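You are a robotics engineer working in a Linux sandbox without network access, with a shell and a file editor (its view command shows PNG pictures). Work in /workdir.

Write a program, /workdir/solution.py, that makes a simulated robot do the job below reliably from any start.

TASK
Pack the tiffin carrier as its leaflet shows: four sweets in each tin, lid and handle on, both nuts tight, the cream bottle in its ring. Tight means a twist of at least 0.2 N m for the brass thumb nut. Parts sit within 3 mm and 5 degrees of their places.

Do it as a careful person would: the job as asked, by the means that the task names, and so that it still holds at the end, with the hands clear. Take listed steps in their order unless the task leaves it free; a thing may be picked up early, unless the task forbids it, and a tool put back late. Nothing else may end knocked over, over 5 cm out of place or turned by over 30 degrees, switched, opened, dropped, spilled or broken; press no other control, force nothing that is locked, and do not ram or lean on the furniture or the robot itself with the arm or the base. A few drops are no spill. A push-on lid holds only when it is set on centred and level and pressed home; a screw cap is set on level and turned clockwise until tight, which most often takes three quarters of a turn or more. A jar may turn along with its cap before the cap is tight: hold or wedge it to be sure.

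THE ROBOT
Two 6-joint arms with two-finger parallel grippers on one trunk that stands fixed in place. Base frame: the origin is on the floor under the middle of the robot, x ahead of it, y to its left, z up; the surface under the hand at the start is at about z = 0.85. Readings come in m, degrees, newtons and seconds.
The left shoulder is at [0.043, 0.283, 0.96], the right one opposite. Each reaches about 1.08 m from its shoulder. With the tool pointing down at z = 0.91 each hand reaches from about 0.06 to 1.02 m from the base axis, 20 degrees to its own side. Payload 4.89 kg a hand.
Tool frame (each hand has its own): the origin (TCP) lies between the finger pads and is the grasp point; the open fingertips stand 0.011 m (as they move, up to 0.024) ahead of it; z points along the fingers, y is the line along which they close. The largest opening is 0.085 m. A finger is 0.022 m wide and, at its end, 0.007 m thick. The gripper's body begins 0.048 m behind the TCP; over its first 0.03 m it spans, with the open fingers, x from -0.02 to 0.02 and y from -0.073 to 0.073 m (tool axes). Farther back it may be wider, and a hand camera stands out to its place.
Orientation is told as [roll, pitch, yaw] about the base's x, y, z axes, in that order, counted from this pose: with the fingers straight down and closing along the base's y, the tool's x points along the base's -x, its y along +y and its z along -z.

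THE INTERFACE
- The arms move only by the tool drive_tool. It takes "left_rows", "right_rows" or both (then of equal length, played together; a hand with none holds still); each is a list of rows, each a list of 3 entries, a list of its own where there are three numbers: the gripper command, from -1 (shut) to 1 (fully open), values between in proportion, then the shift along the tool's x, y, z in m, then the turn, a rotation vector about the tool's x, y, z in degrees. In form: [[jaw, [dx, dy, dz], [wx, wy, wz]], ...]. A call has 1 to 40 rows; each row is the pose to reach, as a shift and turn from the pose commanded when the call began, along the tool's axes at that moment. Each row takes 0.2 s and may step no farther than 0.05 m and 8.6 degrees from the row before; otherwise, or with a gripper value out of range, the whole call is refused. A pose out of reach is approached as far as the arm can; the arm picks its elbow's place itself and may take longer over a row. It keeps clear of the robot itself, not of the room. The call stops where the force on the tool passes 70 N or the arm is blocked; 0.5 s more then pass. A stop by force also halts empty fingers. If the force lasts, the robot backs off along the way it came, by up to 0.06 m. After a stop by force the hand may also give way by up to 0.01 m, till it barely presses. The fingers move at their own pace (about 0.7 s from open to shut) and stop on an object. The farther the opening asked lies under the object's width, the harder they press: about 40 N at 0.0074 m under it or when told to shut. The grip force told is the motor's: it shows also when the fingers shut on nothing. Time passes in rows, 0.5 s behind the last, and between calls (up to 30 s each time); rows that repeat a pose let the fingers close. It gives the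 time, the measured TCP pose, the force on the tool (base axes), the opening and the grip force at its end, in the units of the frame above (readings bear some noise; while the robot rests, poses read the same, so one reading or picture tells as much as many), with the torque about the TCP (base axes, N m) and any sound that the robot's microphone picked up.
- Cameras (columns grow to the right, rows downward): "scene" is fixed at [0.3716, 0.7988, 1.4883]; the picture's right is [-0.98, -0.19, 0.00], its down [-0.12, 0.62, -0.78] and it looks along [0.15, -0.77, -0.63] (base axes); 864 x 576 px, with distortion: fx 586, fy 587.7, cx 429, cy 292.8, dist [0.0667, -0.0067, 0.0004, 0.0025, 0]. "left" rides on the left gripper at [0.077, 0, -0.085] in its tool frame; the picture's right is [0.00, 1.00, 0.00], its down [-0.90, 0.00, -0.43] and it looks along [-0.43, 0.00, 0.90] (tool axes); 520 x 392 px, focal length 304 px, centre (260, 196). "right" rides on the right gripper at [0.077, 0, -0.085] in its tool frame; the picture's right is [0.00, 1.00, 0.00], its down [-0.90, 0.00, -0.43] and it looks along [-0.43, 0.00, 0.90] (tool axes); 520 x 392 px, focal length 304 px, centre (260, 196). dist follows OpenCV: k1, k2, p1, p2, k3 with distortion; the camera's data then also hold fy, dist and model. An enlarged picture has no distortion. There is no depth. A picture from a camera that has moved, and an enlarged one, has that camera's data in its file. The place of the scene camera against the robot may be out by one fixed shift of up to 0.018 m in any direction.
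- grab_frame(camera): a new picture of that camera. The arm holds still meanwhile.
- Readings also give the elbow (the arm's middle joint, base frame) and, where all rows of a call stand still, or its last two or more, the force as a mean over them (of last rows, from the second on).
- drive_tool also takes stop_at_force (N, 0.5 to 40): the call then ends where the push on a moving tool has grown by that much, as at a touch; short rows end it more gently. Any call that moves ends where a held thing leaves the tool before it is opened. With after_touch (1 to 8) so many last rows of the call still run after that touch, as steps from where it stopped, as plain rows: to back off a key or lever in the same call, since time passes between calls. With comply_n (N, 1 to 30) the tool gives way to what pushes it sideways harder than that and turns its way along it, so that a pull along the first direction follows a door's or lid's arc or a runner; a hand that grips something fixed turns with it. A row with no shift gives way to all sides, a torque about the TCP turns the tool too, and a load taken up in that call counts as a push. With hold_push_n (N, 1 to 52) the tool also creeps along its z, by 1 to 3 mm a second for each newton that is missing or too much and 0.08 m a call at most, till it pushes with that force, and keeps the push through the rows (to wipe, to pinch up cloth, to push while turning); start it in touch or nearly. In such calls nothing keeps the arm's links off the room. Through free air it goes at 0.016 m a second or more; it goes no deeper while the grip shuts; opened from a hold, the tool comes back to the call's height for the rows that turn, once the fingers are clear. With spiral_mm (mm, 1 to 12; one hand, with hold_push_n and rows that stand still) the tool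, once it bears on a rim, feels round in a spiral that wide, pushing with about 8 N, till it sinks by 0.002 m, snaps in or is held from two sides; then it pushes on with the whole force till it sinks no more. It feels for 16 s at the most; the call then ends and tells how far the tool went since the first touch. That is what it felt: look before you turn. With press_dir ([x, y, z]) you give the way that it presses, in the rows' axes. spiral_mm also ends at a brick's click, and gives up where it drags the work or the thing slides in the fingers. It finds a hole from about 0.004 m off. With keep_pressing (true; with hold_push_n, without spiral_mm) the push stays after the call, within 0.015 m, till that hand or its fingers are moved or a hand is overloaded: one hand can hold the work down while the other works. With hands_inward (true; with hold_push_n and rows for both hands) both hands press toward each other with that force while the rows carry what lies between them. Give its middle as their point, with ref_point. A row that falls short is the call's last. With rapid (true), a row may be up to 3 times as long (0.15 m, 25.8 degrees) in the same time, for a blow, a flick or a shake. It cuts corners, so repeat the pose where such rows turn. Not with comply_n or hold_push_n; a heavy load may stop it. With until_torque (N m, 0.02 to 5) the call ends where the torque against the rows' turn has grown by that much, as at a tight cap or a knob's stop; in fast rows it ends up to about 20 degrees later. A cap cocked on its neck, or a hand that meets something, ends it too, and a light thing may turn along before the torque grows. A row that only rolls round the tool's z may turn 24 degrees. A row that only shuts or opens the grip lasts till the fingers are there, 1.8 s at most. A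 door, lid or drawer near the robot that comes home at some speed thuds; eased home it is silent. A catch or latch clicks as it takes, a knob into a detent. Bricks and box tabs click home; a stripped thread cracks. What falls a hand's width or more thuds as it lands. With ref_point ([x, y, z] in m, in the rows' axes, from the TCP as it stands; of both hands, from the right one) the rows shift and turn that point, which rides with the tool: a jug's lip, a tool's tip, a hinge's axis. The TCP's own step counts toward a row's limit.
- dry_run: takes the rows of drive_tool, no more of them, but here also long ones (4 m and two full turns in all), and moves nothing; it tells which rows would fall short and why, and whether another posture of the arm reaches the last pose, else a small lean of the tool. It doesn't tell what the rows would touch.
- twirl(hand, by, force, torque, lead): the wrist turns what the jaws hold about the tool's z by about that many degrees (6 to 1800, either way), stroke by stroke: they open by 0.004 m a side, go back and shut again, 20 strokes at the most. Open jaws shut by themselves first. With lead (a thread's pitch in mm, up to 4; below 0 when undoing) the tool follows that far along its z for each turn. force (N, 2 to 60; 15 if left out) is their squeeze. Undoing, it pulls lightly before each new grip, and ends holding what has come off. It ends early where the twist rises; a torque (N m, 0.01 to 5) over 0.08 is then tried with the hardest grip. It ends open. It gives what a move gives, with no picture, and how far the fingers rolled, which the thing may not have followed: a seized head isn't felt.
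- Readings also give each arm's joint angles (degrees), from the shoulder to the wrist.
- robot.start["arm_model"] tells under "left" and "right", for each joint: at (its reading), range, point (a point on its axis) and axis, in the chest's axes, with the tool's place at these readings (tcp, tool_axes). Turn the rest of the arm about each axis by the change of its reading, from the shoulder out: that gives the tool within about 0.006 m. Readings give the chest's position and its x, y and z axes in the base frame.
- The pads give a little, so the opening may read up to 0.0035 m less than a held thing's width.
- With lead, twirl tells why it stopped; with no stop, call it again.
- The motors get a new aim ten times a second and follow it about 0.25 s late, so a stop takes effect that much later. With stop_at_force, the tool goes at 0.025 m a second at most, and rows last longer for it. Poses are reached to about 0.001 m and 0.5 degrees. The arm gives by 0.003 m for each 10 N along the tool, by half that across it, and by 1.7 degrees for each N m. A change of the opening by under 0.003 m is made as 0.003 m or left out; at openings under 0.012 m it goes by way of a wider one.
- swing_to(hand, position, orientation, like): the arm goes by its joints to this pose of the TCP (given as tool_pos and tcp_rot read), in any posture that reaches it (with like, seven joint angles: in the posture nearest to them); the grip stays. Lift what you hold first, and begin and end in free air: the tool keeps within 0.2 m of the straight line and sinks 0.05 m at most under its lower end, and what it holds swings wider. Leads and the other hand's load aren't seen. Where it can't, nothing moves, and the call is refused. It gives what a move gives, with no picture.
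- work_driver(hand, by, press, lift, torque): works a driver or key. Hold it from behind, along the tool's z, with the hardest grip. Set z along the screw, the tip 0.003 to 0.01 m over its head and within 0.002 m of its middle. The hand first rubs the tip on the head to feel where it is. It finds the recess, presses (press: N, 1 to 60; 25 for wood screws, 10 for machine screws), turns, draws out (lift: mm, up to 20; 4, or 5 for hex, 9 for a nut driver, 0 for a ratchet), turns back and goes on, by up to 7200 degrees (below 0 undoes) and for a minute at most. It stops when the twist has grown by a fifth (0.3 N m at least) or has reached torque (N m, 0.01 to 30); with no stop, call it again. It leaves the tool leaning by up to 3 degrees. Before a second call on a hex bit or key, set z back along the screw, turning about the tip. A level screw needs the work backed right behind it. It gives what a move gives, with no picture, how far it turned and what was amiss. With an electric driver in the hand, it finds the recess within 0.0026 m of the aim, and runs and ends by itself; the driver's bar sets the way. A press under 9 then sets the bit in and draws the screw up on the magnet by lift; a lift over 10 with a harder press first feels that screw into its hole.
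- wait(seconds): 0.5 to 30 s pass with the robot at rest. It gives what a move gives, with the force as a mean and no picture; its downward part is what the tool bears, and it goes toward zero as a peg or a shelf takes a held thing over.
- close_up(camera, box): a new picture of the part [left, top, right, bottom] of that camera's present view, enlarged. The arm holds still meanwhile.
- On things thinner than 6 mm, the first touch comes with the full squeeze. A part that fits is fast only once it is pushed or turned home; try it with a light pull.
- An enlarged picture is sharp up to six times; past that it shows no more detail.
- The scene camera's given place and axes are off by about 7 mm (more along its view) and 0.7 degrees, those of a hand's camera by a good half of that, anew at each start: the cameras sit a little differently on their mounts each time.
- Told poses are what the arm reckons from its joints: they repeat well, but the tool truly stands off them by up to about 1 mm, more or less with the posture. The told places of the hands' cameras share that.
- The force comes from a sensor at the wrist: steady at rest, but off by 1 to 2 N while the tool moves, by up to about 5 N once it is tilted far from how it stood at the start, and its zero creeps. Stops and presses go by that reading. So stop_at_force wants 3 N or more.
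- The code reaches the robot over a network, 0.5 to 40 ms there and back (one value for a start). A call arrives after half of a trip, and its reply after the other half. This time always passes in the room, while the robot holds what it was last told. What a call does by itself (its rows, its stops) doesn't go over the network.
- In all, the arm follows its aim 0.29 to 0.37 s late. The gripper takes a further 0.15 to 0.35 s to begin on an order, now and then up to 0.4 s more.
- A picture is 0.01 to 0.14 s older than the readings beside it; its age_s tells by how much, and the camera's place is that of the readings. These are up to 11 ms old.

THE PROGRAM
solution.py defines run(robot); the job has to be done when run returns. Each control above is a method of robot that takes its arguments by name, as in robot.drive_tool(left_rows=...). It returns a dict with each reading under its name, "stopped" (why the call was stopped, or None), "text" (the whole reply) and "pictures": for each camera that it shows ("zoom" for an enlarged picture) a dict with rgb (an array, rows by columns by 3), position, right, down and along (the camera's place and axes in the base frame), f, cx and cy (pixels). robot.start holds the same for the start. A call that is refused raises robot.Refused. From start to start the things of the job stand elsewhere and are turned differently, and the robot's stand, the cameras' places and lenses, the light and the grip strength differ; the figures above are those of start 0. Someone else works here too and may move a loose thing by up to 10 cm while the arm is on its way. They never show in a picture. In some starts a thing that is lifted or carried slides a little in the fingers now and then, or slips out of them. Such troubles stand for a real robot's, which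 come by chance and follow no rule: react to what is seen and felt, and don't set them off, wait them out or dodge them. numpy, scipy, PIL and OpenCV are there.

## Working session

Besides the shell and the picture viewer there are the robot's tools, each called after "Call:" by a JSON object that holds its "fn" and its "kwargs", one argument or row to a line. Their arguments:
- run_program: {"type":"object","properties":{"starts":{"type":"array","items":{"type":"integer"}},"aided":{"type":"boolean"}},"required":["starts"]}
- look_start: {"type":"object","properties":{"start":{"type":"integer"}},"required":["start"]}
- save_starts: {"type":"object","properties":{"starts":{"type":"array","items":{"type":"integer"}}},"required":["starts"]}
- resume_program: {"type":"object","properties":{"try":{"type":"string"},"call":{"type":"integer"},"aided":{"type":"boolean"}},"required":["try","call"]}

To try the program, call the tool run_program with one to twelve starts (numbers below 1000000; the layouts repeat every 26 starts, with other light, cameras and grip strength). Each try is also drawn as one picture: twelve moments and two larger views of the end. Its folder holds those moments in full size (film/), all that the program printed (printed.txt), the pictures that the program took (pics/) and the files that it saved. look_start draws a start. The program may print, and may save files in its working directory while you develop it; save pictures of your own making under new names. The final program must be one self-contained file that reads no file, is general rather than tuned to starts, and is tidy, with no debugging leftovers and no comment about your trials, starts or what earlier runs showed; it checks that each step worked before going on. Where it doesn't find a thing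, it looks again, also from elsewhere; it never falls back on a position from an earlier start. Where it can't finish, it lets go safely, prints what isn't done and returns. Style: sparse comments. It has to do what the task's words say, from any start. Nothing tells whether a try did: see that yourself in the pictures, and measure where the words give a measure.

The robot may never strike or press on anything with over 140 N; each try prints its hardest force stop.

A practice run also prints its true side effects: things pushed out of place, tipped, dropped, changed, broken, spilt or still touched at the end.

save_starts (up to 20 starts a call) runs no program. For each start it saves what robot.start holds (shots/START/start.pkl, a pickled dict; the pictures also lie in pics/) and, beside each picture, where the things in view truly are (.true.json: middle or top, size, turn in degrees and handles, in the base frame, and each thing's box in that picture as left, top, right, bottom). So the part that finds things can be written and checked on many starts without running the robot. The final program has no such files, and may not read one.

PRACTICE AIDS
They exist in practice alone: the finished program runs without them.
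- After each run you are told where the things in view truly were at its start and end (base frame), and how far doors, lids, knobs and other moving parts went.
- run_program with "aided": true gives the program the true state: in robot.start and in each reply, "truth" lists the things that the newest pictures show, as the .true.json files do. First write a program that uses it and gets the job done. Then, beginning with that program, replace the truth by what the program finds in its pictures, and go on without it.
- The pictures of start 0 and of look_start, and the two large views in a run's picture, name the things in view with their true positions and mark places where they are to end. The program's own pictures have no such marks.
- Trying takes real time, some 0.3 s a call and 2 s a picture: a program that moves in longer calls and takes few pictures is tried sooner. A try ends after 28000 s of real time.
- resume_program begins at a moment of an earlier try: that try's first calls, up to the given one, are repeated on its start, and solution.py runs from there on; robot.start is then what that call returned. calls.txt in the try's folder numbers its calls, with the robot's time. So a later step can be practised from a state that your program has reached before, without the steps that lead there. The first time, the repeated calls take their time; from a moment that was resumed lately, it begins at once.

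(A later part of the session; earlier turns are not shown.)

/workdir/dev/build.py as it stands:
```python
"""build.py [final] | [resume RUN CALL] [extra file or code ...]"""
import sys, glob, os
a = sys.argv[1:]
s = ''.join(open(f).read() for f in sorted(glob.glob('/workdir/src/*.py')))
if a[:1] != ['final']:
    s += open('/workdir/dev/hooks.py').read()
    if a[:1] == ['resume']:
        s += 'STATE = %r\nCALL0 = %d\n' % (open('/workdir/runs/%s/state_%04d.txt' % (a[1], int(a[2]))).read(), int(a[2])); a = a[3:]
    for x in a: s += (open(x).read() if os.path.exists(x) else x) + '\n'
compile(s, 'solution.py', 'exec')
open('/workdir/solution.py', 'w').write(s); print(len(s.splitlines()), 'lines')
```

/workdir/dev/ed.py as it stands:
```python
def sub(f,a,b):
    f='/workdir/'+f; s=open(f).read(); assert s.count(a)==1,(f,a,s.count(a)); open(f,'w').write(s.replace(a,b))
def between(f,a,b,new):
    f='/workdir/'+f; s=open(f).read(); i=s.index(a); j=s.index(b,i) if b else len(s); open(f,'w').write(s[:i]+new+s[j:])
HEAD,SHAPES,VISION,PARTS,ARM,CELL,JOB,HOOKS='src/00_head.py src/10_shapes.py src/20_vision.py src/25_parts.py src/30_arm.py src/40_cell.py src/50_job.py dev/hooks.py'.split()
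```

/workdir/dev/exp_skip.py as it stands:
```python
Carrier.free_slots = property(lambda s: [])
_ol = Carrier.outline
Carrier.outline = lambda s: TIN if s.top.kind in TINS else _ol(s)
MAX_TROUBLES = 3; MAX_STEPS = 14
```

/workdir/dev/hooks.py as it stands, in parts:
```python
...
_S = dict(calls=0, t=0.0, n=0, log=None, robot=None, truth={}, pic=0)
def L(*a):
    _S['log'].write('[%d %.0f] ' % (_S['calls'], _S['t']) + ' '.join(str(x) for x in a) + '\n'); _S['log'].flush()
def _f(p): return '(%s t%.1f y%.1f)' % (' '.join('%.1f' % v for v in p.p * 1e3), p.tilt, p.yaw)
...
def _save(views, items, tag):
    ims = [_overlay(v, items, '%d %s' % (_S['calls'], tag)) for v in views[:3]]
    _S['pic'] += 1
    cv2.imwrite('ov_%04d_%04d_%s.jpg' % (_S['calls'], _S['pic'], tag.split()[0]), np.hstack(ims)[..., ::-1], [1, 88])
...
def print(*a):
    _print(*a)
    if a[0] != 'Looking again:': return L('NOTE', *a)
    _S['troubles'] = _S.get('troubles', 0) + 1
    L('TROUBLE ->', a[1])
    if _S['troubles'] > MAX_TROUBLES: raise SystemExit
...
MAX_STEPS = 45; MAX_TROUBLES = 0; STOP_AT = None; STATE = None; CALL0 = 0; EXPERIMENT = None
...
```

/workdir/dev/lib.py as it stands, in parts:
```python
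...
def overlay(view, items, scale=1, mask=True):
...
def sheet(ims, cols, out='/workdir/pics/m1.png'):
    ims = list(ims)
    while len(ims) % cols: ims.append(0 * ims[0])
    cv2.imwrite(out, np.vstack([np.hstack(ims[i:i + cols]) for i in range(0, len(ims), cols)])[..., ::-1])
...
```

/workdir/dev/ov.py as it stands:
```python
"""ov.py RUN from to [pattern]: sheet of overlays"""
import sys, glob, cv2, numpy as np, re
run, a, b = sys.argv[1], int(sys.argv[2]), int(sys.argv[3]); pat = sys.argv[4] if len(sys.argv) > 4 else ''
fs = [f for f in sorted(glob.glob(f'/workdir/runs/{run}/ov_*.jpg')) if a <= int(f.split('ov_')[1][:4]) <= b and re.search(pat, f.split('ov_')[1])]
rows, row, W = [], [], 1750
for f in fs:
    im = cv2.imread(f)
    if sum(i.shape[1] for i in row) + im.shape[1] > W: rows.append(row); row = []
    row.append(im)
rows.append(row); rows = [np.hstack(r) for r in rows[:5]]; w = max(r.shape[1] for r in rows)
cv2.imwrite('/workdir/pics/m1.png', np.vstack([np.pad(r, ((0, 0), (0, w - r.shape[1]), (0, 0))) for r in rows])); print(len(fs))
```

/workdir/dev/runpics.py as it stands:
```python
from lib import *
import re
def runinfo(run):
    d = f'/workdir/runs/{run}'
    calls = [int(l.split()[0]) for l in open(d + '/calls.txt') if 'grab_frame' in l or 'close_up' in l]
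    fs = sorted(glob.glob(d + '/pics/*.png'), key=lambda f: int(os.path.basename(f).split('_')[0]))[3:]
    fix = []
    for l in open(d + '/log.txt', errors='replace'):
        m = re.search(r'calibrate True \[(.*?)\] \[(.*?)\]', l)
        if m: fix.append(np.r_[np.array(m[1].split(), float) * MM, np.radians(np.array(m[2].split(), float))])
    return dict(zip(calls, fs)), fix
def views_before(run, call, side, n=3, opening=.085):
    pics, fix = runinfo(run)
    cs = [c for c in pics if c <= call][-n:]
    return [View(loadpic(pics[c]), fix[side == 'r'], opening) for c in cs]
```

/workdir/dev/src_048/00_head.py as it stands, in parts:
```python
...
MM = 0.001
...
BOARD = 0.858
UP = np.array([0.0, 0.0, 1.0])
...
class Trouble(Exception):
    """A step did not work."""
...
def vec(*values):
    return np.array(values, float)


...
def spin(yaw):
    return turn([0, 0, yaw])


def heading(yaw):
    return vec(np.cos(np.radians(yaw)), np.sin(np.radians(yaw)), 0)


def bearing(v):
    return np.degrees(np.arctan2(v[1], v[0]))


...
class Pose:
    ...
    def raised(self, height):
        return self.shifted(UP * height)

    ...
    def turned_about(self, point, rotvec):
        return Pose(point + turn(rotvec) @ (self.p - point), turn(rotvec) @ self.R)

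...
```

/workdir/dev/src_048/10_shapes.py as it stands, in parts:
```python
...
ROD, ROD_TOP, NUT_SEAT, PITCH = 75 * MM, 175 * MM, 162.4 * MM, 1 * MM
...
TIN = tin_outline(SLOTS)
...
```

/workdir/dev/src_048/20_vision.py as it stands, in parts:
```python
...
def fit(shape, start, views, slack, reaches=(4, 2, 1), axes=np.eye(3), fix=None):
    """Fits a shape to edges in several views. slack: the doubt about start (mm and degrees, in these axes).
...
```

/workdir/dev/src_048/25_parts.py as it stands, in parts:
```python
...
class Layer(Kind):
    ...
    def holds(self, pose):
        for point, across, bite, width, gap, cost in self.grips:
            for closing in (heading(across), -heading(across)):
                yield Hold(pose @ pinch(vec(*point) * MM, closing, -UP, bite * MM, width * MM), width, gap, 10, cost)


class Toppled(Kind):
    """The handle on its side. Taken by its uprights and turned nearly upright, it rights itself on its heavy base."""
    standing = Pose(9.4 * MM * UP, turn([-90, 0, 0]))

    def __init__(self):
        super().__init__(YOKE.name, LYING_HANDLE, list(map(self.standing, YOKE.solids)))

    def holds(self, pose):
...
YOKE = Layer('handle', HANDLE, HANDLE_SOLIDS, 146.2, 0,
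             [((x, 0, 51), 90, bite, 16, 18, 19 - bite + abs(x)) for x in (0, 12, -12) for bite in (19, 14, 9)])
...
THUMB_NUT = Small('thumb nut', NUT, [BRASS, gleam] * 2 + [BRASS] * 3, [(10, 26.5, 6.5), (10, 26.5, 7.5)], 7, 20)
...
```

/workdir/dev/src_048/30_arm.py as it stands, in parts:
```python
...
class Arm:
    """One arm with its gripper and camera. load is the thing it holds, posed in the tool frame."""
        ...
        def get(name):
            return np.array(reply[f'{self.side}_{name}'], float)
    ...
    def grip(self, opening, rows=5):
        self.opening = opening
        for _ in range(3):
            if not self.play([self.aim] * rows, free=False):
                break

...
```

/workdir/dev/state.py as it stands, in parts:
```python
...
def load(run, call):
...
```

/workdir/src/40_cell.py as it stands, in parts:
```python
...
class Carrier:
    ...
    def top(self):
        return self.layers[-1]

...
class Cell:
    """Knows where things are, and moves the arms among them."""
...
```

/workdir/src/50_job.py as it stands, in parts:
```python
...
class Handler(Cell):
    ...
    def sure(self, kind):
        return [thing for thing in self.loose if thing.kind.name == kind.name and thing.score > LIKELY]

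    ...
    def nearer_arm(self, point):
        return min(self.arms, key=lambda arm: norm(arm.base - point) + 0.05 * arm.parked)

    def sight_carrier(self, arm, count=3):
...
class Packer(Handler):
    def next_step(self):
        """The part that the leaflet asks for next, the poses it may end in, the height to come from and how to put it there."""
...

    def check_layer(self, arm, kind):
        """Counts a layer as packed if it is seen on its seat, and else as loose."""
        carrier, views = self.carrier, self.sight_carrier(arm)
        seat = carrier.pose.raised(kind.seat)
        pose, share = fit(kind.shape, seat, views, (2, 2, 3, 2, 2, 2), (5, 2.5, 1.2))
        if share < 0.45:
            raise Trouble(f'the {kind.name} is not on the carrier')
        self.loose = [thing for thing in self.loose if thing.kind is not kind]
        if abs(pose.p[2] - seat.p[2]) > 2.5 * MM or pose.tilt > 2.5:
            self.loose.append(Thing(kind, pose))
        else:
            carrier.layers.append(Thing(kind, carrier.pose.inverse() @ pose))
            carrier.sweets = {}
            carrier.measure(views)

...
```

```bash
cd /workdir; grep -a -v "identify find_small\|dry " runs/049_start292/log.txt | sed -n 14,100p | cut -c1-190
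```

```text
[128 70] === STEP green tin
[136 106]  fit measure (663.5 -25.5 857.5 t0.2 y89.9) moved [ 1.2 -0.1 -0.5] 0.2 share 0.88
[136 106]  fit measure (664.1 -25.6 857.9 t0.0 y90.0) moved [ 0.6 -0.1 -0.1] 0.1 share 0.81
[142 112]  fit inspect (734.7 324.5 856.7 t0.2 y172.5) moved [0.  0.1 0. ] 0.0 share 0.91
[142 112] seek left green tin (734.7 324.5 856.7 t0.2 y172.5) hold [727. 264. 908.] yaw -8 lean [-0. -0.  0.] cpu 1.8
[144 116]  fit close_in (734.9 324.5 856.7 t0.2 y172.5) moved [ 0.2  0.  -0. ] 0.0 share 0.88
[146 119] touch left False left [ 0.1  0.1 -0.1] F [-0.2 -0.4  0.7] T [ 0.06 -0.01  0.02] cpu 0.0
[147 122] grip left asked 0.0 width 4.0 squeeze 37.3 cpu 0.0
[149 123]  fit load_seen (736.0 323.3 916.8 t0.2 y170.9) moved [-0.1 -0.1  0.1] 0.0 share 0.90
[149 123]  fit load_seen (736.0 323.4 916.7 t0.2 y170.8) moved [-0.4 -0.5  0.7] 0.6 share 0.89
[149 123]  fit load_seen (736.0 323.3 916.8 t0.2 y170.9) moved [ 0.1  0.  -0. ] 0.1 share 0.90
[149 123] regard_load green tin (-1.2 59.6 50.7 t179.8 y1.4) w 4.0 sq 37.2 cpu 0.1
[151 128]  fit load_seen (664.3 -25.5 1023.9 t0.1 y85.9) moved [ 0.  0. -0.] 0.1 share 0.95
[151 128]  fit load_seen (664.3 -25.5 1023.8 t0.1 y85.9) moved [-0.2  0.2  0.4] 0.6 share 0.95
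[151 128]  fit load_seen (664.2 -25.5 1023.9 t0.1 y85.9) moved [ 0.1 -0.1 -0.1] 0.1 share 0.95
[151 128] regard_load green tin (-1.7 59.9 52.0 t179.8 y5.6) w 3.6 sq 37.8 cpu 0.1
[152 128]  fit measure (663.6 -25.2 857.9 t0.0 y90.0) moved [-0.5  0.4 -0. ] 0.0 share 0.87
[152 128]  fit measure (663.6 -25.7 858.0 t0.0 y90.0) moved [-0.  -0.5 -0. ] 0.0 share 0.86
[154 132] touch left False left [-0.3 -0.3 -0.1] F [-0.3 -0.1 -1.2] T [0.02 0.06 0.02] cpu 0.0
[154 132] DROP entry green tin (663.3 -25.9 989.0 t0.0 y90.2)
[155 134] grip left asked 11.6 width 12.0 squeeze 0.1 cpu 0.0
[156 135] TROUBLE -> dropped
[245 159]  fit find (504.5 -340.3 858.7 t0.0 y89.9) moved [-0.1 -0.1 -0. ] 0.0 share 0.94
[245 159]  fit find (668.7 149.7 857.0 t0.0 y-0.1) moved [ 0.1 -0.   0.1] 0.1 share 0.89
[245 159]  fit find (663.4 -25.3 863.0 t0.2 y89.6) moved [ 0.  -0.  -0.2] 0.2 share 0.79
[245 159]  fit find (488.3 350.1 856.9 t0.5 y111.1) moved [-0.1 -0.1 -0.2] 0.0 share 0.74
[245 159]  fit find (482.3 -135.3 857.9 t0.5 y89.5) moved [-0. -0.  0.] 0.0 share 0.62
[245 159] survey coc 57 57/22 57 50 | gol 53 48 46 41 | flo 59/24 55 55 53 | thu 59 59 | cre 75 38/88 | gre 100 | yel 100 | pin 100 | lid 100 | han 100 cpu 40.7
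[251 196]  fit check_layer (662.4 -25.7 864.6 t0.2 y89.4) moved [-1.2  0.   0.6] 0.7 share 0.97
[251 196]  fit measure (662.4 -25.7 864.6 t0.2 y89.4) moved [-0. -0.  0.] 0.0 share 0.97
[251 196]  fit measure (662.9 -25.4 858.0 t0.0 y90.2) moved [-0.7  0.3 -0. ] 0.2 share 0.72
[251 196] === STEP yellow tin
[261 207]  fit measure (663.9 -25.8 862.9 t0.2 y89.4) moved [ 1.5 -0.1 -1.7] 0.1 share 0.94
[261 207]  fit measure (664.4 -25.5 858.0 t0.0 y90.4) moved [ 0.1 -0.  -0. ] 0.2 share 0.65
[267 213]  fit inspect (669.1 149.6 857.1 t0.1 y-0.1) moved [0.1 0.  0. ] 0.0 share 0.95
[267 213] seek left yellow tin (669.1 149.6 857.1 t0.1 y-0.1) hold [669. 211. 908.] yaw 180 lean [-0.  0.  0.] cpu 1.7
[270 221]  fit close_in (669.0 150.0 857.2 t0.2 y-0.1) moved [-0.1  0.4  0.1] 0.1 share 0.96
[272 224] touch left False left [0.3 0.3 0.3] F [-0.4 -0.5  0.6] T [ 0.07 -0.04  0.  ] cpu 0.0
[273 227] grip left asked 0.0 width 4.0 squeeze 37.0 cpu 0.0
[275 228]  fit load_seen (669.2 151.5 916.9 t0.0 y0.4) moved [0.  0.1 0.1] 0.0 share 0.96
[275 228]  fit load_seen (669.2 151.5 916.9 t0.0 y0.4) moved [0.1 0.1 0.1] 0.1 share 0.96
[275 228]  fit load_seen (669.3 151.5 916.9 t0.0 y0.4) moved [-0.1  0.1  0.1] 0.2 share 0.96
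[275 228] regard_load yellow tin (0.3 59.4 51.2 t180.0 y-0.6) w 4.0 sq 37.7 cpu 0.1
[277 233]  fit load_seen (666.1 -26.4 1025.6 t0.4 y90.4) moved [ 0.  -0.  -0.1] 0.0 share 0.90
[277 233]  fit load_seen (666.1 -26.4 1025.5 t0.4 y90.4) moved [-0.2  0.2  0.3] 0.3 share 0.90
[277 233]  fit load_seen (666.1 -26.4 1025.6 t0.4 y90.4) moved [ 0.2 -0.2 -0.3] 0.2 share 0.90
[277 233] regard_load yellow tin (-0.5 60.3 51.4 t179.7 y-0.6) w 4.0 sq 38.1 cpu 0.1
[278 233]  fit measure (664.1 -25.8 862.9 t0.2 y89.4) moved [ 0.3 -0.   0. ] 0.1 share 0.80
[278 233]  fit measure (664.6 -25.7 858.0 t0.0 y90.4) moved [-0.1 -0.2 -0. ] 0.1 share 0.68
[280 237] touch left True left [ 0.6 -0.2  7.4] F [-0.2  0.2  0.1] T [-0.08  0.06 -0.01] cpu 0.0
[280 237] DROP entry yellow tin (665.5 -26.2 996.8 t0.5 y90.4)
[281 239] grip left asked 12.0 width 12.0 squeeze 0.0 cpu 0.0
[282 240] TROUBLE -> dropped
[373 265]  fit find (504.5 -340.4 858.9 t0.1 y89.9) moved [-0.1 -0.  -0. ] 0.0 share 0.92
[373 265]  fit find (488.6 350.0 857.3 t0.4 y111.3) moved [ 0.   0.  -0.1] 0.1 share 0.93
[373 265]  fit find (481.9 -135.6 858.5 t0.2 y89.8) moved [-0.1 -0.1  0.1] 0.1 share 0.70
[373 265] survey coc 56 54/20 48 46 | gol 47 46 45 34 20/86 | flo 56 56/24 51 50 | thu 55 49 | cre 58 | pin 100 | lid 100 | han 100 cpu 43.3
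[379 301]  fit check_layer (663.8 -27.6 906.9 t2.1 y90.3) moved [-0.8 -1.9 -1.1] 2.1 share 0.15
[379 301] === STEP yellow tin
[379 301] trouble in seek the next part was not found where it can be taken
[379 301] TROUBLE -> the next part was not found where it can be taken
[470 324]  fit find (504.4 -340.3 858.9 t0.1 y89.9) moved [-0.  -0.1  0. ] 0.1 share 0.91
[470 324]  fit find (488.4 349.9 856.6 t0.4 y111.2) moved [-0.  0. -0.] 0.1 share 0.82
[470 324]  fit find (482.4 -135.1 858.1 t0.7 y89.7) moved [-0.1 -0.1  0.1] 0.1 share 0.59
[470 324] survey coc 56/24 54 52 52 | gol 49 46 44 22/91 21/85 | flo 65/25 57 53 50 | thu 54 50 37 | cre 70 | pin 100 | lid 100 | han 100 cpu 43.8
[478 361]  fit check_layer (663.6 -28.4 908.5 t2.1 y90.7) moved [-1.  -2.7  0.5] 2.1 share 0.17
[478 361] === STEP yellow tin
[478 361] trouble in seek the next part was not found where it can be taken
[478 361] TROUBLE -> the next part was not found where it can be taken
[567 384]  fit find (504.6 -340.4 858.5 t0.0 y89.8) moved [-0.  -0.1  0. ] 0.0 share 0.96
[567 384]  fit find (488.5 349.9 857.3 t0.3 y111.2) moved [-0.1 -0.  -0.2] 0.1 share 0.77
[567 384]  fit find (482.2 -135.2 857.6 t0.4 y89.7) moved [-0.1  0.   0. ] 0.0 share 0.68
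[567 384] survey coc 58/21 57 56 50 | gol 52 50 45 43 | flo 60/24 56 55 54 | thu 57 56 | cre 76 41/88 | pin 100 | lid 100 | han 100 cpu 44.7
[573 420]  fit check_layer (663.4 -27.6 907.7 t1.2 y91.0) moved [-1.2 -1.8 -0.3] 1.4 share 0.15
[573 420] === STEP yellow tin
[573 420] trouble in seek the next part was not found where it can be taken
[573 420] TROUBLE -> the next part was not found where it can be taken
[664 444]  fit find (504.7 -340.4 858.7 t0.1 y89.9) moved [-0.1 -0.  -0. ] 0.0 share 0.94
[664 444]  fit find (488.4 349.8 856.7 t0.4 y111.4) moved [ 0.   0.  -0.1] 0.1 share 0.92
[664 444]  fit find (482.1 -135.4 858.5 t0.2 y89.8) moved [-0.  -0.1  0.1] 0.0 share 0.74
[664 444] survey coc 59 57/24 49 49 | gol 47 47 45 35 21/83 | flo 59 55/24 53 51 | thu 56 53 | cre 67 | pin 100 | lid 100 | han 100 cpu 50.2
[672 480]  fit check_layer (663.7 -28.4 908.3 t2.2 y90.7) moved [-0.9 -2.7  0.3] 2.2 share 0.16
[672 480] === STEP yellow tin
[672 480] trouble in seek the next part was not found where it can be taken
[672 480] TROUBLE -> the next part was not found where it can be taken
[763 503]  fit find (504.6 -340.2 858.7 t0.0 y89.9) moved [ 0.  -0.1 -0.1] 0.1 share 0.92
[763 503]  fit find (488.5 350.2 856.7 t0.3 y111.2) moved [ 0.   0.1 -0.1] 0.0 share 0.81
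```

```bash
cd /workdir; python3 dev/ov.py 049_start292 270 380 2>&1 | tail -3
```

```text
10
```

View /workdir/pics/m1.png

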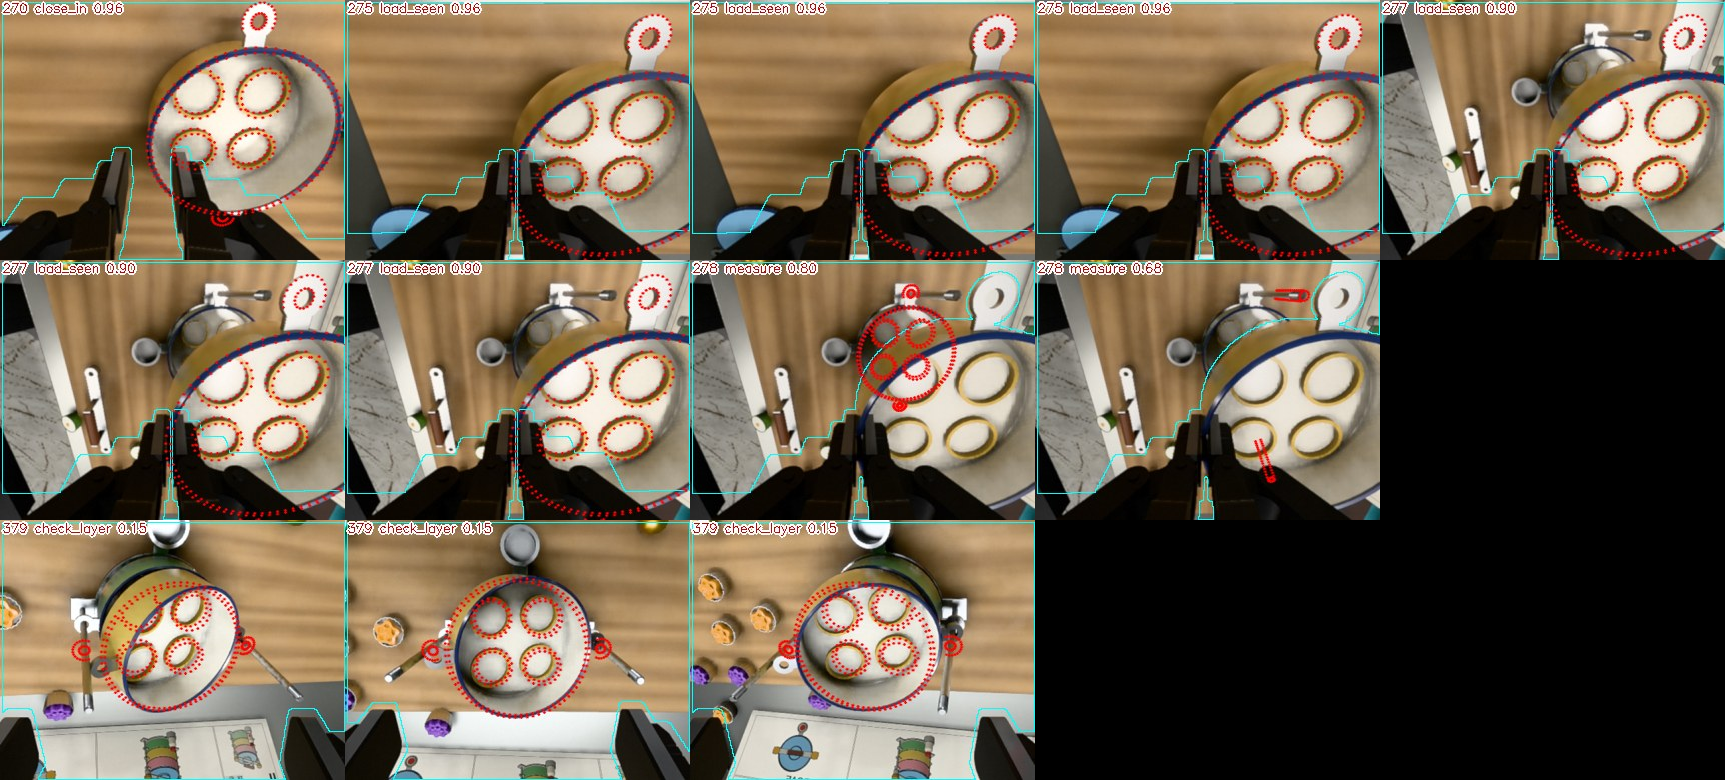

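```bash
cd /workdir/dev; export OMP_NUM_THREADS=1 OPENBLAS_NUM_THREADS=1; cat > t70.py <<'E'
from runpics import *
pics, fix = runinfo('049_start292')
for call in (379, 478):
    cs=[c for c in pics if c<=call+1][-3:]
    side = 'l' if 'left' in json.dumps(json.load(open(pics[cs[0]][:-4]+'.json'))) or 'left' in pics[cs[0]] else 'r'
    views = views_before('049_start292', call+1, 'l')
    print(cs, pics[cs[0]])
    seat = Pose([0.6646,-0.0257,BOARD+0.05], spin(90.4))
    t=time.process_time()
    starts=[seat]+[seat.raised(h*MM).turned_about(seat(UP*0.035), heading(yaw)*tilt) for tilt,h in ((12,4),(24,8)) for yaw in range(0,360,45)]
    res=[fit(TIN,s,views,(6,6,8,8,8,8),(12,8,5,2.5,1.2)) for s in starts]
    print(time.process_time()-t)
    for p,s in res: print('%.2f'%s,(p.p*1e3).round(1),'%.1f'%p.tilt, '%.0f'%bearing(p.axis),'%.1f'%p.yaw)
    p,s=max(res,key=lambda e:e[1])
sheet([overlay(v,[(TIN,p)]) for v in views],3)
E
python3 t70.py
```

```text
[375, 377, 379] /workdir/runs/049_start292/pics/400_zoom.png
0.5627479529999999
0.63 [660.6 -39.3 917.2] 21.4 80 90.6
0.09 [668.9 -21.  907.2] 9.8 -122 89.5
0.12 [663.6 -25.3 903.3] 4.9 -6 86.9
0.64 [660.5 -39.3 917.3] 21.4 80 90.6
0.65 [660.6 -39.4 917.3] 21.4 80 90.7
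0.66 [660.6 -39.4 917.3] 21.4 80 90.7
0.65 [660.6 -39.4 917.3] 21.4 80 90.7
0.39 [661.7 -39.3 916.5] 21.2 84 87.2
0.11 [671.6 -23.5 908.2] 12.8 -155 89.8
0.12 [667.9 -16.8 915.9] 22.6 -102 89.7
0.12 [655.6 -19.5 915.8] 24.5 -48 88.4
0.20 [660.6 -36.7 914.6] 18.2 39 89.1
0.66 [660.6 -39.4 917.3] 21.4 80 90.7
0.65 [660.6 -39.4 917.3] 21.4 80 90.7
0.65 [660.6 -39.4 917.3] 21.4 80 90.7
0.11 [676.5 -27.7 914.6] 25.3 178 89.7
0.14 [677.6 -18.4 918.9] 33.0 -150 91.5
[472, 475, 478] /workdir/runs/049_start292/pics/499_zoom.png
0.536734923
0.88 [661.5 -33.3 912.9] 22.4 79 90.7
0.19 [662.7 -28.1 911.3] 3.2 -93 90.2
0.20 [661.5 -29.6 910.4] 6.3 15 90.5
0.88 [661.5 -33.3 912.9] 22.4 79 90.7
0.89 [661.5 -33.3 912.9] 22.4 79 90.7
0.89 [661.5 -33.3 912.9] 22.4 79 90.7
0.88 [661.5 -33.3 912.9] 22.4 79 90.7
0.32 [662.6 -32.6 911.3] 15.5 102 89.7
0.21 [663.8 -29.6 911. ] 5.8 150 90.3
0.12 [662.2 -13.5 918.2] 27.3 -92 92.2
0.08 [658.5 -18.6 911.1] 23.5 -55 92.5
0.26 [661.5 -32.4 911.9] 18.8 53 89.9
0.89 [661.5 -33.3 912.9] 22.4 79 90.7
0.88 [661.5 -33.3 912.9] 22.4 79 90.7
0.88 [661.5 -33.3 912.9] 22.4 79 90.7
0.19 [667.3 -30.  910.3] 16.1 156 89.0
0.15 [672.  -22.3 913.4] 24.4 -159 90.6
```

View /workdir/pics/m1.png

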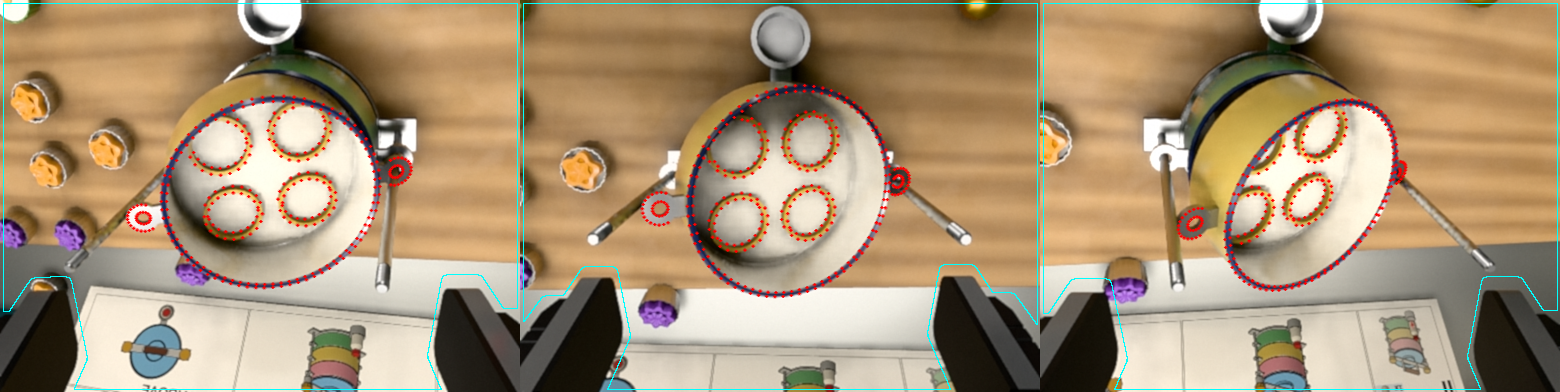

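```bash
cd /workdir; python3 - <<'E'
import glob,re,numpy as np
z=[];sh=[]
for f in glob.glob('runs/0[34]*/log.txt'):
    for l in open(f,errors='replace'):
        m=re.search(r'fit check_layer .* t([\d.]+) y.*moved \[(.*?)\] \S+ share (\S+)',l)
        if m and float(m[3])>0.45: z.append(float(m[2].split()[2])); sh.append(float(m[3]))
z=np.array(z);print(len(z),np.percentile(z,[0,1,5,50,95,99,100]),np.percentile(sh,[0,1,5,50]))
E
cd dev; python3 - <<'E'
from ed import *
between(JOB, "    def check_layer(self, arm, kind):", "        self.loose = [thing for thing in self.loose if thing.kind is not kind]", '''    def check_layer(self, arm, kind):
        """Counts a layer as packed if it is seen on its seat, and as loose if it lies askew on the carrier."""
        carrier, views = self.carrier, self.sight_carrier(arm)
        seat = carrier.pose.raised(kind.seat)
        pose, share = fit(kind.shape, seat, views, (2, 2, 3, 2, 2, 2), (5, 2.5, 1.2))
        if share < 0.55:
            fits = [fit(kind.shape, start, views, (6, 6, 8, 8, 8, 8), (12, 8, 5, 2.5, 1.2)) for start in kind.askew(seat)]
            pose, share = max([(pose, share)] + fits, key=lambda entry: entry[1] * (entry[0].p[2] > seat.p[2] - 3 * MM))
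        if share < 0.45 or pose.p[2] < seat.p[2] - 3 * MM:
            raise Trouble(f'the {kind.name} is not on the carrier')
''')
sub(PARTS, '''bite * MM, width * MM), width, gap, 10, cost)

''', '''bite * MM, width * MM), width, gap, 10, cost)

    def askew(self, seat):
        """Poses in which it may lie if it has missed a rod: tipped, or swung about the other rod."""
        for tilt, yaw in itertools.product((12, 24), range(0, 360, 45)):
            yield seat.raised(tilt / 3 * MM).turned_about(seat(self.middle), heading(yaw) * tilt)
        for side, swing in itertools.product((1, -1), (8, -8, 18, -18, 28, -28)):
            yield seat.raised(4 * MM).turned_about(seat(vec(side * ROD, 0, 0)), UP * swing)

''')
E
cat > exp_late.py <<'E'
_touch, _regard, _putl, _putn = Arm.touch, Arm.regard_load, Packer.put_layer, Packer.put_nut
_S['done'] = collections.Counter()
def _mode(name):
    k = int(abs(_S['robot'].start['pictures']['scene']['position'][0]) * 1e4) + len(name) + ord(name[0])
    return 'above' if 'nut' in name else MODES[k % len(MODES)]
def _due(arm): return _S.get('putting') and arm.load and _S['done'][arm.load.kind.name] < (3 if arm.load.kind.small else 1) and _mode(arm.load.kind.name)
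def _let(arm):
    L('DROP', _mode(arm.load.kind.name), arm.load.kind.name, _f(arm.pose @ arm.load.pose))
    _S['done'][arm.load.kind.name] += 1
    arm.grip(arm.width + 8 * MM)
    arm.robot.wait(seconds=1)
    arm.width = 0
    raise Trouble('dropped')
def touch(self, goal, **k):
    r = _touch(self, goal, **k)
    if _due(self) == 'entry' and not r: _let(self)
    return r
def regard(self):
    _regard(self)
    if _due(self) == 'above': _let(self)
def _wrap(f):
    def g(self, *a):
        _S['putting'] = True
        try: f(self, *a)
        finally: _S['putting'] = False
    return g
Arm.touch, Arm.regard_load, Packer.put_layer, Packer.put_nut = touch, regard, _wrap(_putl), _wrap(_putn)
_look, _survey, _fs = Arm.look, Cell.survey, Cell.find_small
def look(self, box=None):
    if _S.get('quick') and box is not None and box[2] - box[0] == 200 and box[3] - box[1] == 151: return _S['lastview']
    _S['lastview'] = _look(self, box)
    return _S['lastview']
def survey(self):
    _S['quick'] = self.surveys > 0 and self.carrier.top.kind is not YOKE
    _S['smalls'] = [t for t in self.loose if t.kind.small]
    _survey(self); _S['quick'] = False
def fs(self, *a):
    if _S.get('quick'): self.loose += _S['smalls']
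    else: _fs(self, *a)
Arm.look, Cell.survey, Cell.find_small = look, survey, fs
_rec = Packer.recover
def rec(self):
    _rec(self)
    kind = self.next_step()[0]
    if len(self.sure(kind)) < (len(self.carrier.bare_rods) if kind is THUMB_NUT else 1):
        L('LOST', kind.name); _save(self.sight_carrier(self.nearer_arm(self.carrier.pose.p)), [], 'lost'); raise SystemExit
Packer.recover = rec
STOP_AT = lambda s: bool(s.carrier.nuts)
MAX_TROUBLES = 12; MAX_STEPS = 24
MODES = ['entry', 'above']
E
cd ..; python3 dev/build.py dev/exp_skip.py dev/exp_late.py
```

```text
280 [-1.3   -1.021 -0.6    0.     0.9    1.3    1.4  ] [0.59 0.64 0.7  0.92]
2164 lines
```

Call:
{"fn": "run_program", "kwargs": {
  "starts": [296,298,300,304]
}}

```text
start 296: the program ran to its end; ended at 573 s after 502 calls; force stops 0; side effects: none; picture: runs/050_start296/film.png
truly, at the start (base frame, m): tiffin frame middle [0.591, -0.02, 0.945], turned -90.0 degrees; green tiffin tin middle [0.692, 0.336, 0.882], turned -106.0 degrees; coconut pudding middle [0.567, -0.363, 0.868], turned 90.0 degrees; coconut pudding middle [0.559, -0.308, 0.868], turned 40.0 degrees; coconut pudding middle [0.392, 0.004, 0.868], turned 125.0 degrees; coconut pudding middle [0.567, -0.165, 0.868], turned 141.0 degrees; yellow tiffin tin middle [0.62, 0.155, 0.882], turned 0.0 degrees; golden yolk sweet middle [0.603, -0.433, 0.867], turned 168.0 degrees; golden yolk sweet middle [0.631, -0.297, 0.871], turned 107.0 degrees; golden yolk sweet middle [0.642, -0.233, 0.871], turned 33.0 degrees; golden yolk sweet middle [0.651, -0.15, 0.871], turned 108.0 degrees; pink tiffin tin middle [0.416, -0.339, 0.882], turned -73.0 degrees; flower dumpling middle [0.676, -0.378, 0.871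], turned 54.0 degrees; flower dumpling middle [0.695, -0.297, 0.871], turned 107.0 degrees; flower dumpling middle [0.74, -0.184, 0.865], turned -63.0 degrees; flower dumpling middle [0.739, -0.126, 0.863], turned -88.0 degrees
truly, at the end (base frame, m): tiffin frame middle [0.593, -0.021, 0.945], turned -90.0 degrees; green tiffin tin middle [0.615, -0.021, 0.888], turned 90.0 degrees; coconut pudding middle [0.567, -0.363, 0.868], turned 90.0 degrees; coconut pudding middle [0.559, -0.308, 0.868], turned 40.0 degrees; coconut pudding middle [0.392, 0.004, 0.868], turned 125.0 degrees; coconut pudding middle [0.567, -0.165, 0.868], turned 141.0 degrees; yellow tiffin tin middle [0.618, -0.021, 0.932], turned -90.0 degrees; golden yolk sweet middle [0.603, -0.433, 0.867], turned 168.0 degrees; golden yolk sweet middle [0.631, -0.297, 0.871], turned 107.0 degrees; golden yolk sweet middle [0.642, -0.233, 0.871], turned 32.0 degrees; golden yolk sweet middle [0.651, -0.15, 0.871], turned 108.0 degrees; pink tiffin tin middle [0.618, -0.02, 0.976], turned 90.0 degrees; flower dumpling middle [0.676, -0.378, 0.871], turned 53.0 degrees; flower dumpling middle [0.695, -0.297, 0.871], turned 107.0 degrees; flower dumpling middle [0.74, -0.184, 0.865], turned -63.0 degrees; flower dumpling middle [0.739, -0.126, 0.863], turned -88.0 degrees
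Looking again: dropped
Looking again: dropped
Looking again: dropped
Looking again: dropped
Looking again: dropped
Looking again: dropped

start 298: the program ran to its end; ended at 590 s after 533 calls; force stops 0; side effects: none; picture: runs/050_start298/film.png
truly, at the start (base frame, m): tiffin frame middle [0.541, -0.02, 0.945], turned -90.0 degrees; green tiffin tin middle [0.616, 0.366, 0.882], turned -104.0 degrees; coconut pudding middle [0.555, -0.432, 0.864], turned 170.0 degrees; coconut pudding middle [0.495, -0.252, 0.868], turned 118.0 degrees; coconut pudding middle [0.368, -0.225, 0.868], turned -110.0 degrees; coconut pudding middle [0.517, -0.165, 0.868], turned 141.0 degrees; yellow tiffin tin middle [0.57, 0.155, 0.882], turned 0.0 degrees; golden yolk sweet middle [0.59, -0.375, 0.871], turned 159.0 degrees; golden yolk sweet middle [0.581, -0.297, 0.871], turned 107.0 degrees; golden yolk sweet middle [0.581, -0.231, 0.871], turned 124.0 degrees; golden yolk sweet middle [0.581, -0.165, 0.871], turned 141.0 degrees; pink tiffin tin middle [0.394, -0.389, 0.882], turned 75.0 degrees; flower dumpling middle [0.66, -0.399, 0.871], turned -48.0 degrees; flower dumpling middle [0.645, -0.297, 0.871], turned 107.0 degrees; flower dumpling middle [0.651, -0.244, 0.871], turned 96.0 degrees; flower dumpling middle [0.681, -0.135, 0.867], turned 70.0 degrees
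truly, at the end (base frame, m): tiffin frame middle [0.543, -0.02, 0.945], turned -90.0 degrees; green tiffin tin middle [0.565, -0.02, 0.888], turned -90.0 degrees; coconut pudding middle [0.555, -0.432, 0.864], turned 170.0 degrees; coconut pudding middle [0.495, -0.252, 0.868], turned 118.0 degrees; coconut pudding middle [0.368, -0.225, 0.868], turned -110.0 degrees; coconut pudding middle [0.517, -0.165, 0.868], turned 141.0 degrees; yellow tiffin tin middle [0.568, -0.02, 0.932], turned -90.0 degrees; golden yolk sweet middle [0.59, -0.375, 0.871], turned 159.0 degrees; golden yolk sweet middle [0.581, -0.297, 0.871], turned 107.0 degrees; golden yolk sweet middle [0.581, -0.231, 0.871], turned 124.0 degrees; golden yolk sweet middle [0.581, -0.165, 0.871], turned 141.0 degrees; pink tiffin tin middle [0.565, -0.02, 0.977], turned -90.0 degrees; flower dumpling middle [0.66, -0.399, 0.871], turned -48.0 degrees; flower dumpling middle [0.645, -0.297, 0.871], turned 107.0 degrees; flower dumpling middle [0.681, -0.135, 0.867], turned 70.0 degrees; blue tiffin lid middle [0.566, -0.021, 1.006], turned 90.0 degrees
Looking again: dropped
Looking again: dropped
Looking again: dropped
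Looking again: dropped
Looking again: dropped
Looking again: dropped

start 300: the program ran to its end; ended at 763 s after 634 calls; force stops 0; side effects: none; picture: runs/050_start300/film.png
truly, at the start (base frame, m): tiffin frame middle [0.641, 0.08, 0.945], turned -90.0 degrees; green tiffin tin middle [0.685, 0.467, 0.882], turned 154.0 degrees; coconut pudding middle [0.432, -0.067, 0.865], turned -40.0 degrees; coconut pudding middle [0.622, -0.332, 0.864], turned -43.0 degrees; coconut pudding middle [0.601, -0.183, 0.868], turned -41.0 degrees; coconut pudding middle [0.531, -0.118, 0.868], turned -64.0 degrees; yellow tiffin tin middle [0.67, 0.255, 0.882], turned 0.0 degrees; golden yolk sweet middle [0.617, -0.257, 0.871], turned -107.0 degrees; golden yolk sweet middle [0.681, -0.197, 0.871], turned 107.0 degrees; golden yolk sweet middle [0.681, -0.131, 0.871], turned 124.0 degrees; golden yolk sweet middle [0.681, -0.065, 0.871], turned 141.0 degrees; pink tiffin tin middle [0.491, -0.244, 0.882], turned -85.0 degrees; flower dumpling middle [0.73, -0.249, 0.871], turned 173.0 degrees; flower dumpling middle [0.815, -0.202, 0.863], turned -11.0 degrees; flower dumpling middle [0.745, -0.131, 0.871], turned 124.0 degrees; flower dumpling middle [0.782, -0.027, 0.867], turned 54.0 degrees
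truly, at the end (base frame, m): tiffin frame middle [0.642, 0.08, 0.945], turned -90.0 degrees; green tiffin tin middle [0.666, 0.078, 0.888], turned -90.0 degrees; coconut pudding middle [0.432, -0.067, 0.865], turned -40.0 degrees; coconut pudding middle [0.622, -0.332, 0.864], turned -43.0 degrees; coconut pudding middle [0.601, -0.183, 0.868], turned -41.0 degrees; coconut pudding middle [0.531, -0.118, 0.868], turned -65.0 degrees; yellow tiffin tin middle [0.666, 0.079, 0.932], turned -90.0 degrees; golden yolk sweet middle [0.617, -0.257, 0.871], turned -107.0 degrees; golden yolk sweet middle [0.681, -0.197, 0.871], turned 107.0 degrees; golden yolk sweet middle [0.681, -0.131, 0.871], turned 124.0 degrees; golden yolk sweet middle [0.681, -0.065, 0.871], turned 141.0 degrees; pink tiffin tin middle [0.667, 0.079, 0.976], turned -90.0 degrees; flower dumpling middle [0.73, -0.249, 0.871], turned 173.0 degrees; flower dumpling middle [0.745, -0.131, 0.871], turned 124.0 degrees; flower dumpling middle [0.809, -0.031, 0.863], turned 47.0 degrees; blue tiffin lid middle [0.667, 0.08, 1.005], turned 90.0 degrees
Looking again: dropped
Looking again: dropped
Looking again: the pink tin is no longer there
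Looking again: dropped
Looking again: dropped
Looking again: the handle does not go on the rods
Looking again: dropped
Looking again: dropped

start 304: the program ran to its end; ended at 1185 s after 1080 calls; force stops 0; side effects: pinto nut0 was dropped, not set down; pinto tin yellow was dropped, not set down; pinto tin green was dropped, not set down; pinto nut1 was dropped, not set down; picture: runs/050_start304/film.png
truly, at the start (base frame, m): tiffin frame middle [0.545, -0.12, 0.945], turned -91.0 degrees; green tiffin tin middle [0.629, 0.277, 0.882], turned -96.0 degrees; coconut pudding middle [0.521, -0.389, 0.868], turned -25.0 degrees; coconut pudding middle [0.553, -0.517, 0.868], turned -162.0 degrees; coconut pudding middle [0.518, -0.331, 0.868], turned 123.0 degrees; coconut pudding middle [0.519, -0.265, 0.868], turned 140.0 degrees; yellow tiffin tin middle [0.577, 0.054, 0.882], turned -1.0 degrees; golden yolk sweet middle [0.58, -0.464, 0.871], turned 89.0 degrees; golden yolk sweet middle [0.64, -0.408, 0.871], turned 52.0 degrees; golden yolk sweet middle [0.582, -0.332, 0.871], turned 123.0 degrees; golden yolk sweet middle [0.583, -0.266, 0.871], turned 140.0 degrees; pink tiffin tin middle [0.407, -0.433, 0.882], turned -91.0 degrees; flower dumpling middle [0.644, -0.465, 0.871], turned 89.0 degrees; flower dumpling middle [0.718, -0.375, 0.863], turned 25.0 degrees; flower dumpling middle [0.645, -0.307, 0.871], turned 50.0 degrees; flower dumpling middle [0.668, -0.223, 0.871], turned -38.0 degrees
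truly, at the end (base frame, m): tiffin frame middle [0.544, -0.121, 0.945], turned -90.0 degrees; green tiffin tin middle [0.569, -0.121, 0.888], turned -91.0 degrees; coconut pudding middle [0.521, -0.389, 0.868], turned -25.0 degrees; coconut pudding middle [0.553, -0.517, 0.868], turned -162.0 degrees; coconut pudding middle [0.518, -0.331, 0.868], turned 123.0 degrees; coconut pudding middle [0.519, -0.265, 0.868], turned 140.0 degrees; yellow tiffin tin middle [0.567, -0.121, 0.932], turned 90.0 degrees; golden yolk sweet middle [0.58, -0.464, 0.871], turned 89.0 degrees; golden yolk sweet middle [0.64, -0.408, 0.871], turned 52.0 degrees; golden yolk sweet middle [0.582, -0.332, 0.871], turned 123.0 degrees; golden yolk sweet middle [0.583, -0.266, 0.871], turned 140.0 degrees; pink tiffin tin middle [0.569, -0.121, 0.976], turned 90.0 degrees; flower dumpling middle [0.644, -0.465, 0.871], turned 89.0 degrees; flower dumpling middle [0.718, -0.375, 0.863], turned 25.0 degrees; flower dumpling middle [0.645, -0.307, 0.871], turned 50.0 degrees; flower dumpling middle [0.698, -0.223, 0.866], turned -78.0 degrees
Looking again: dropped
Looking again: the yellow tin is no longer there
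Looking again: dropped
Looking again: the right arm did not arrive (stopped in row 5 (right hand): the held thing left the tool; the commanded pose is now the measured one)
Looking again: dropped
Looking again: dropped
Looking again: dropped
Looking again: the right arm did not arrive (stopped in row 10 (right hand): the held thing left the tool; the commanded pose is now the measured one)
Looking again: dropped
Looking again: dropped
```

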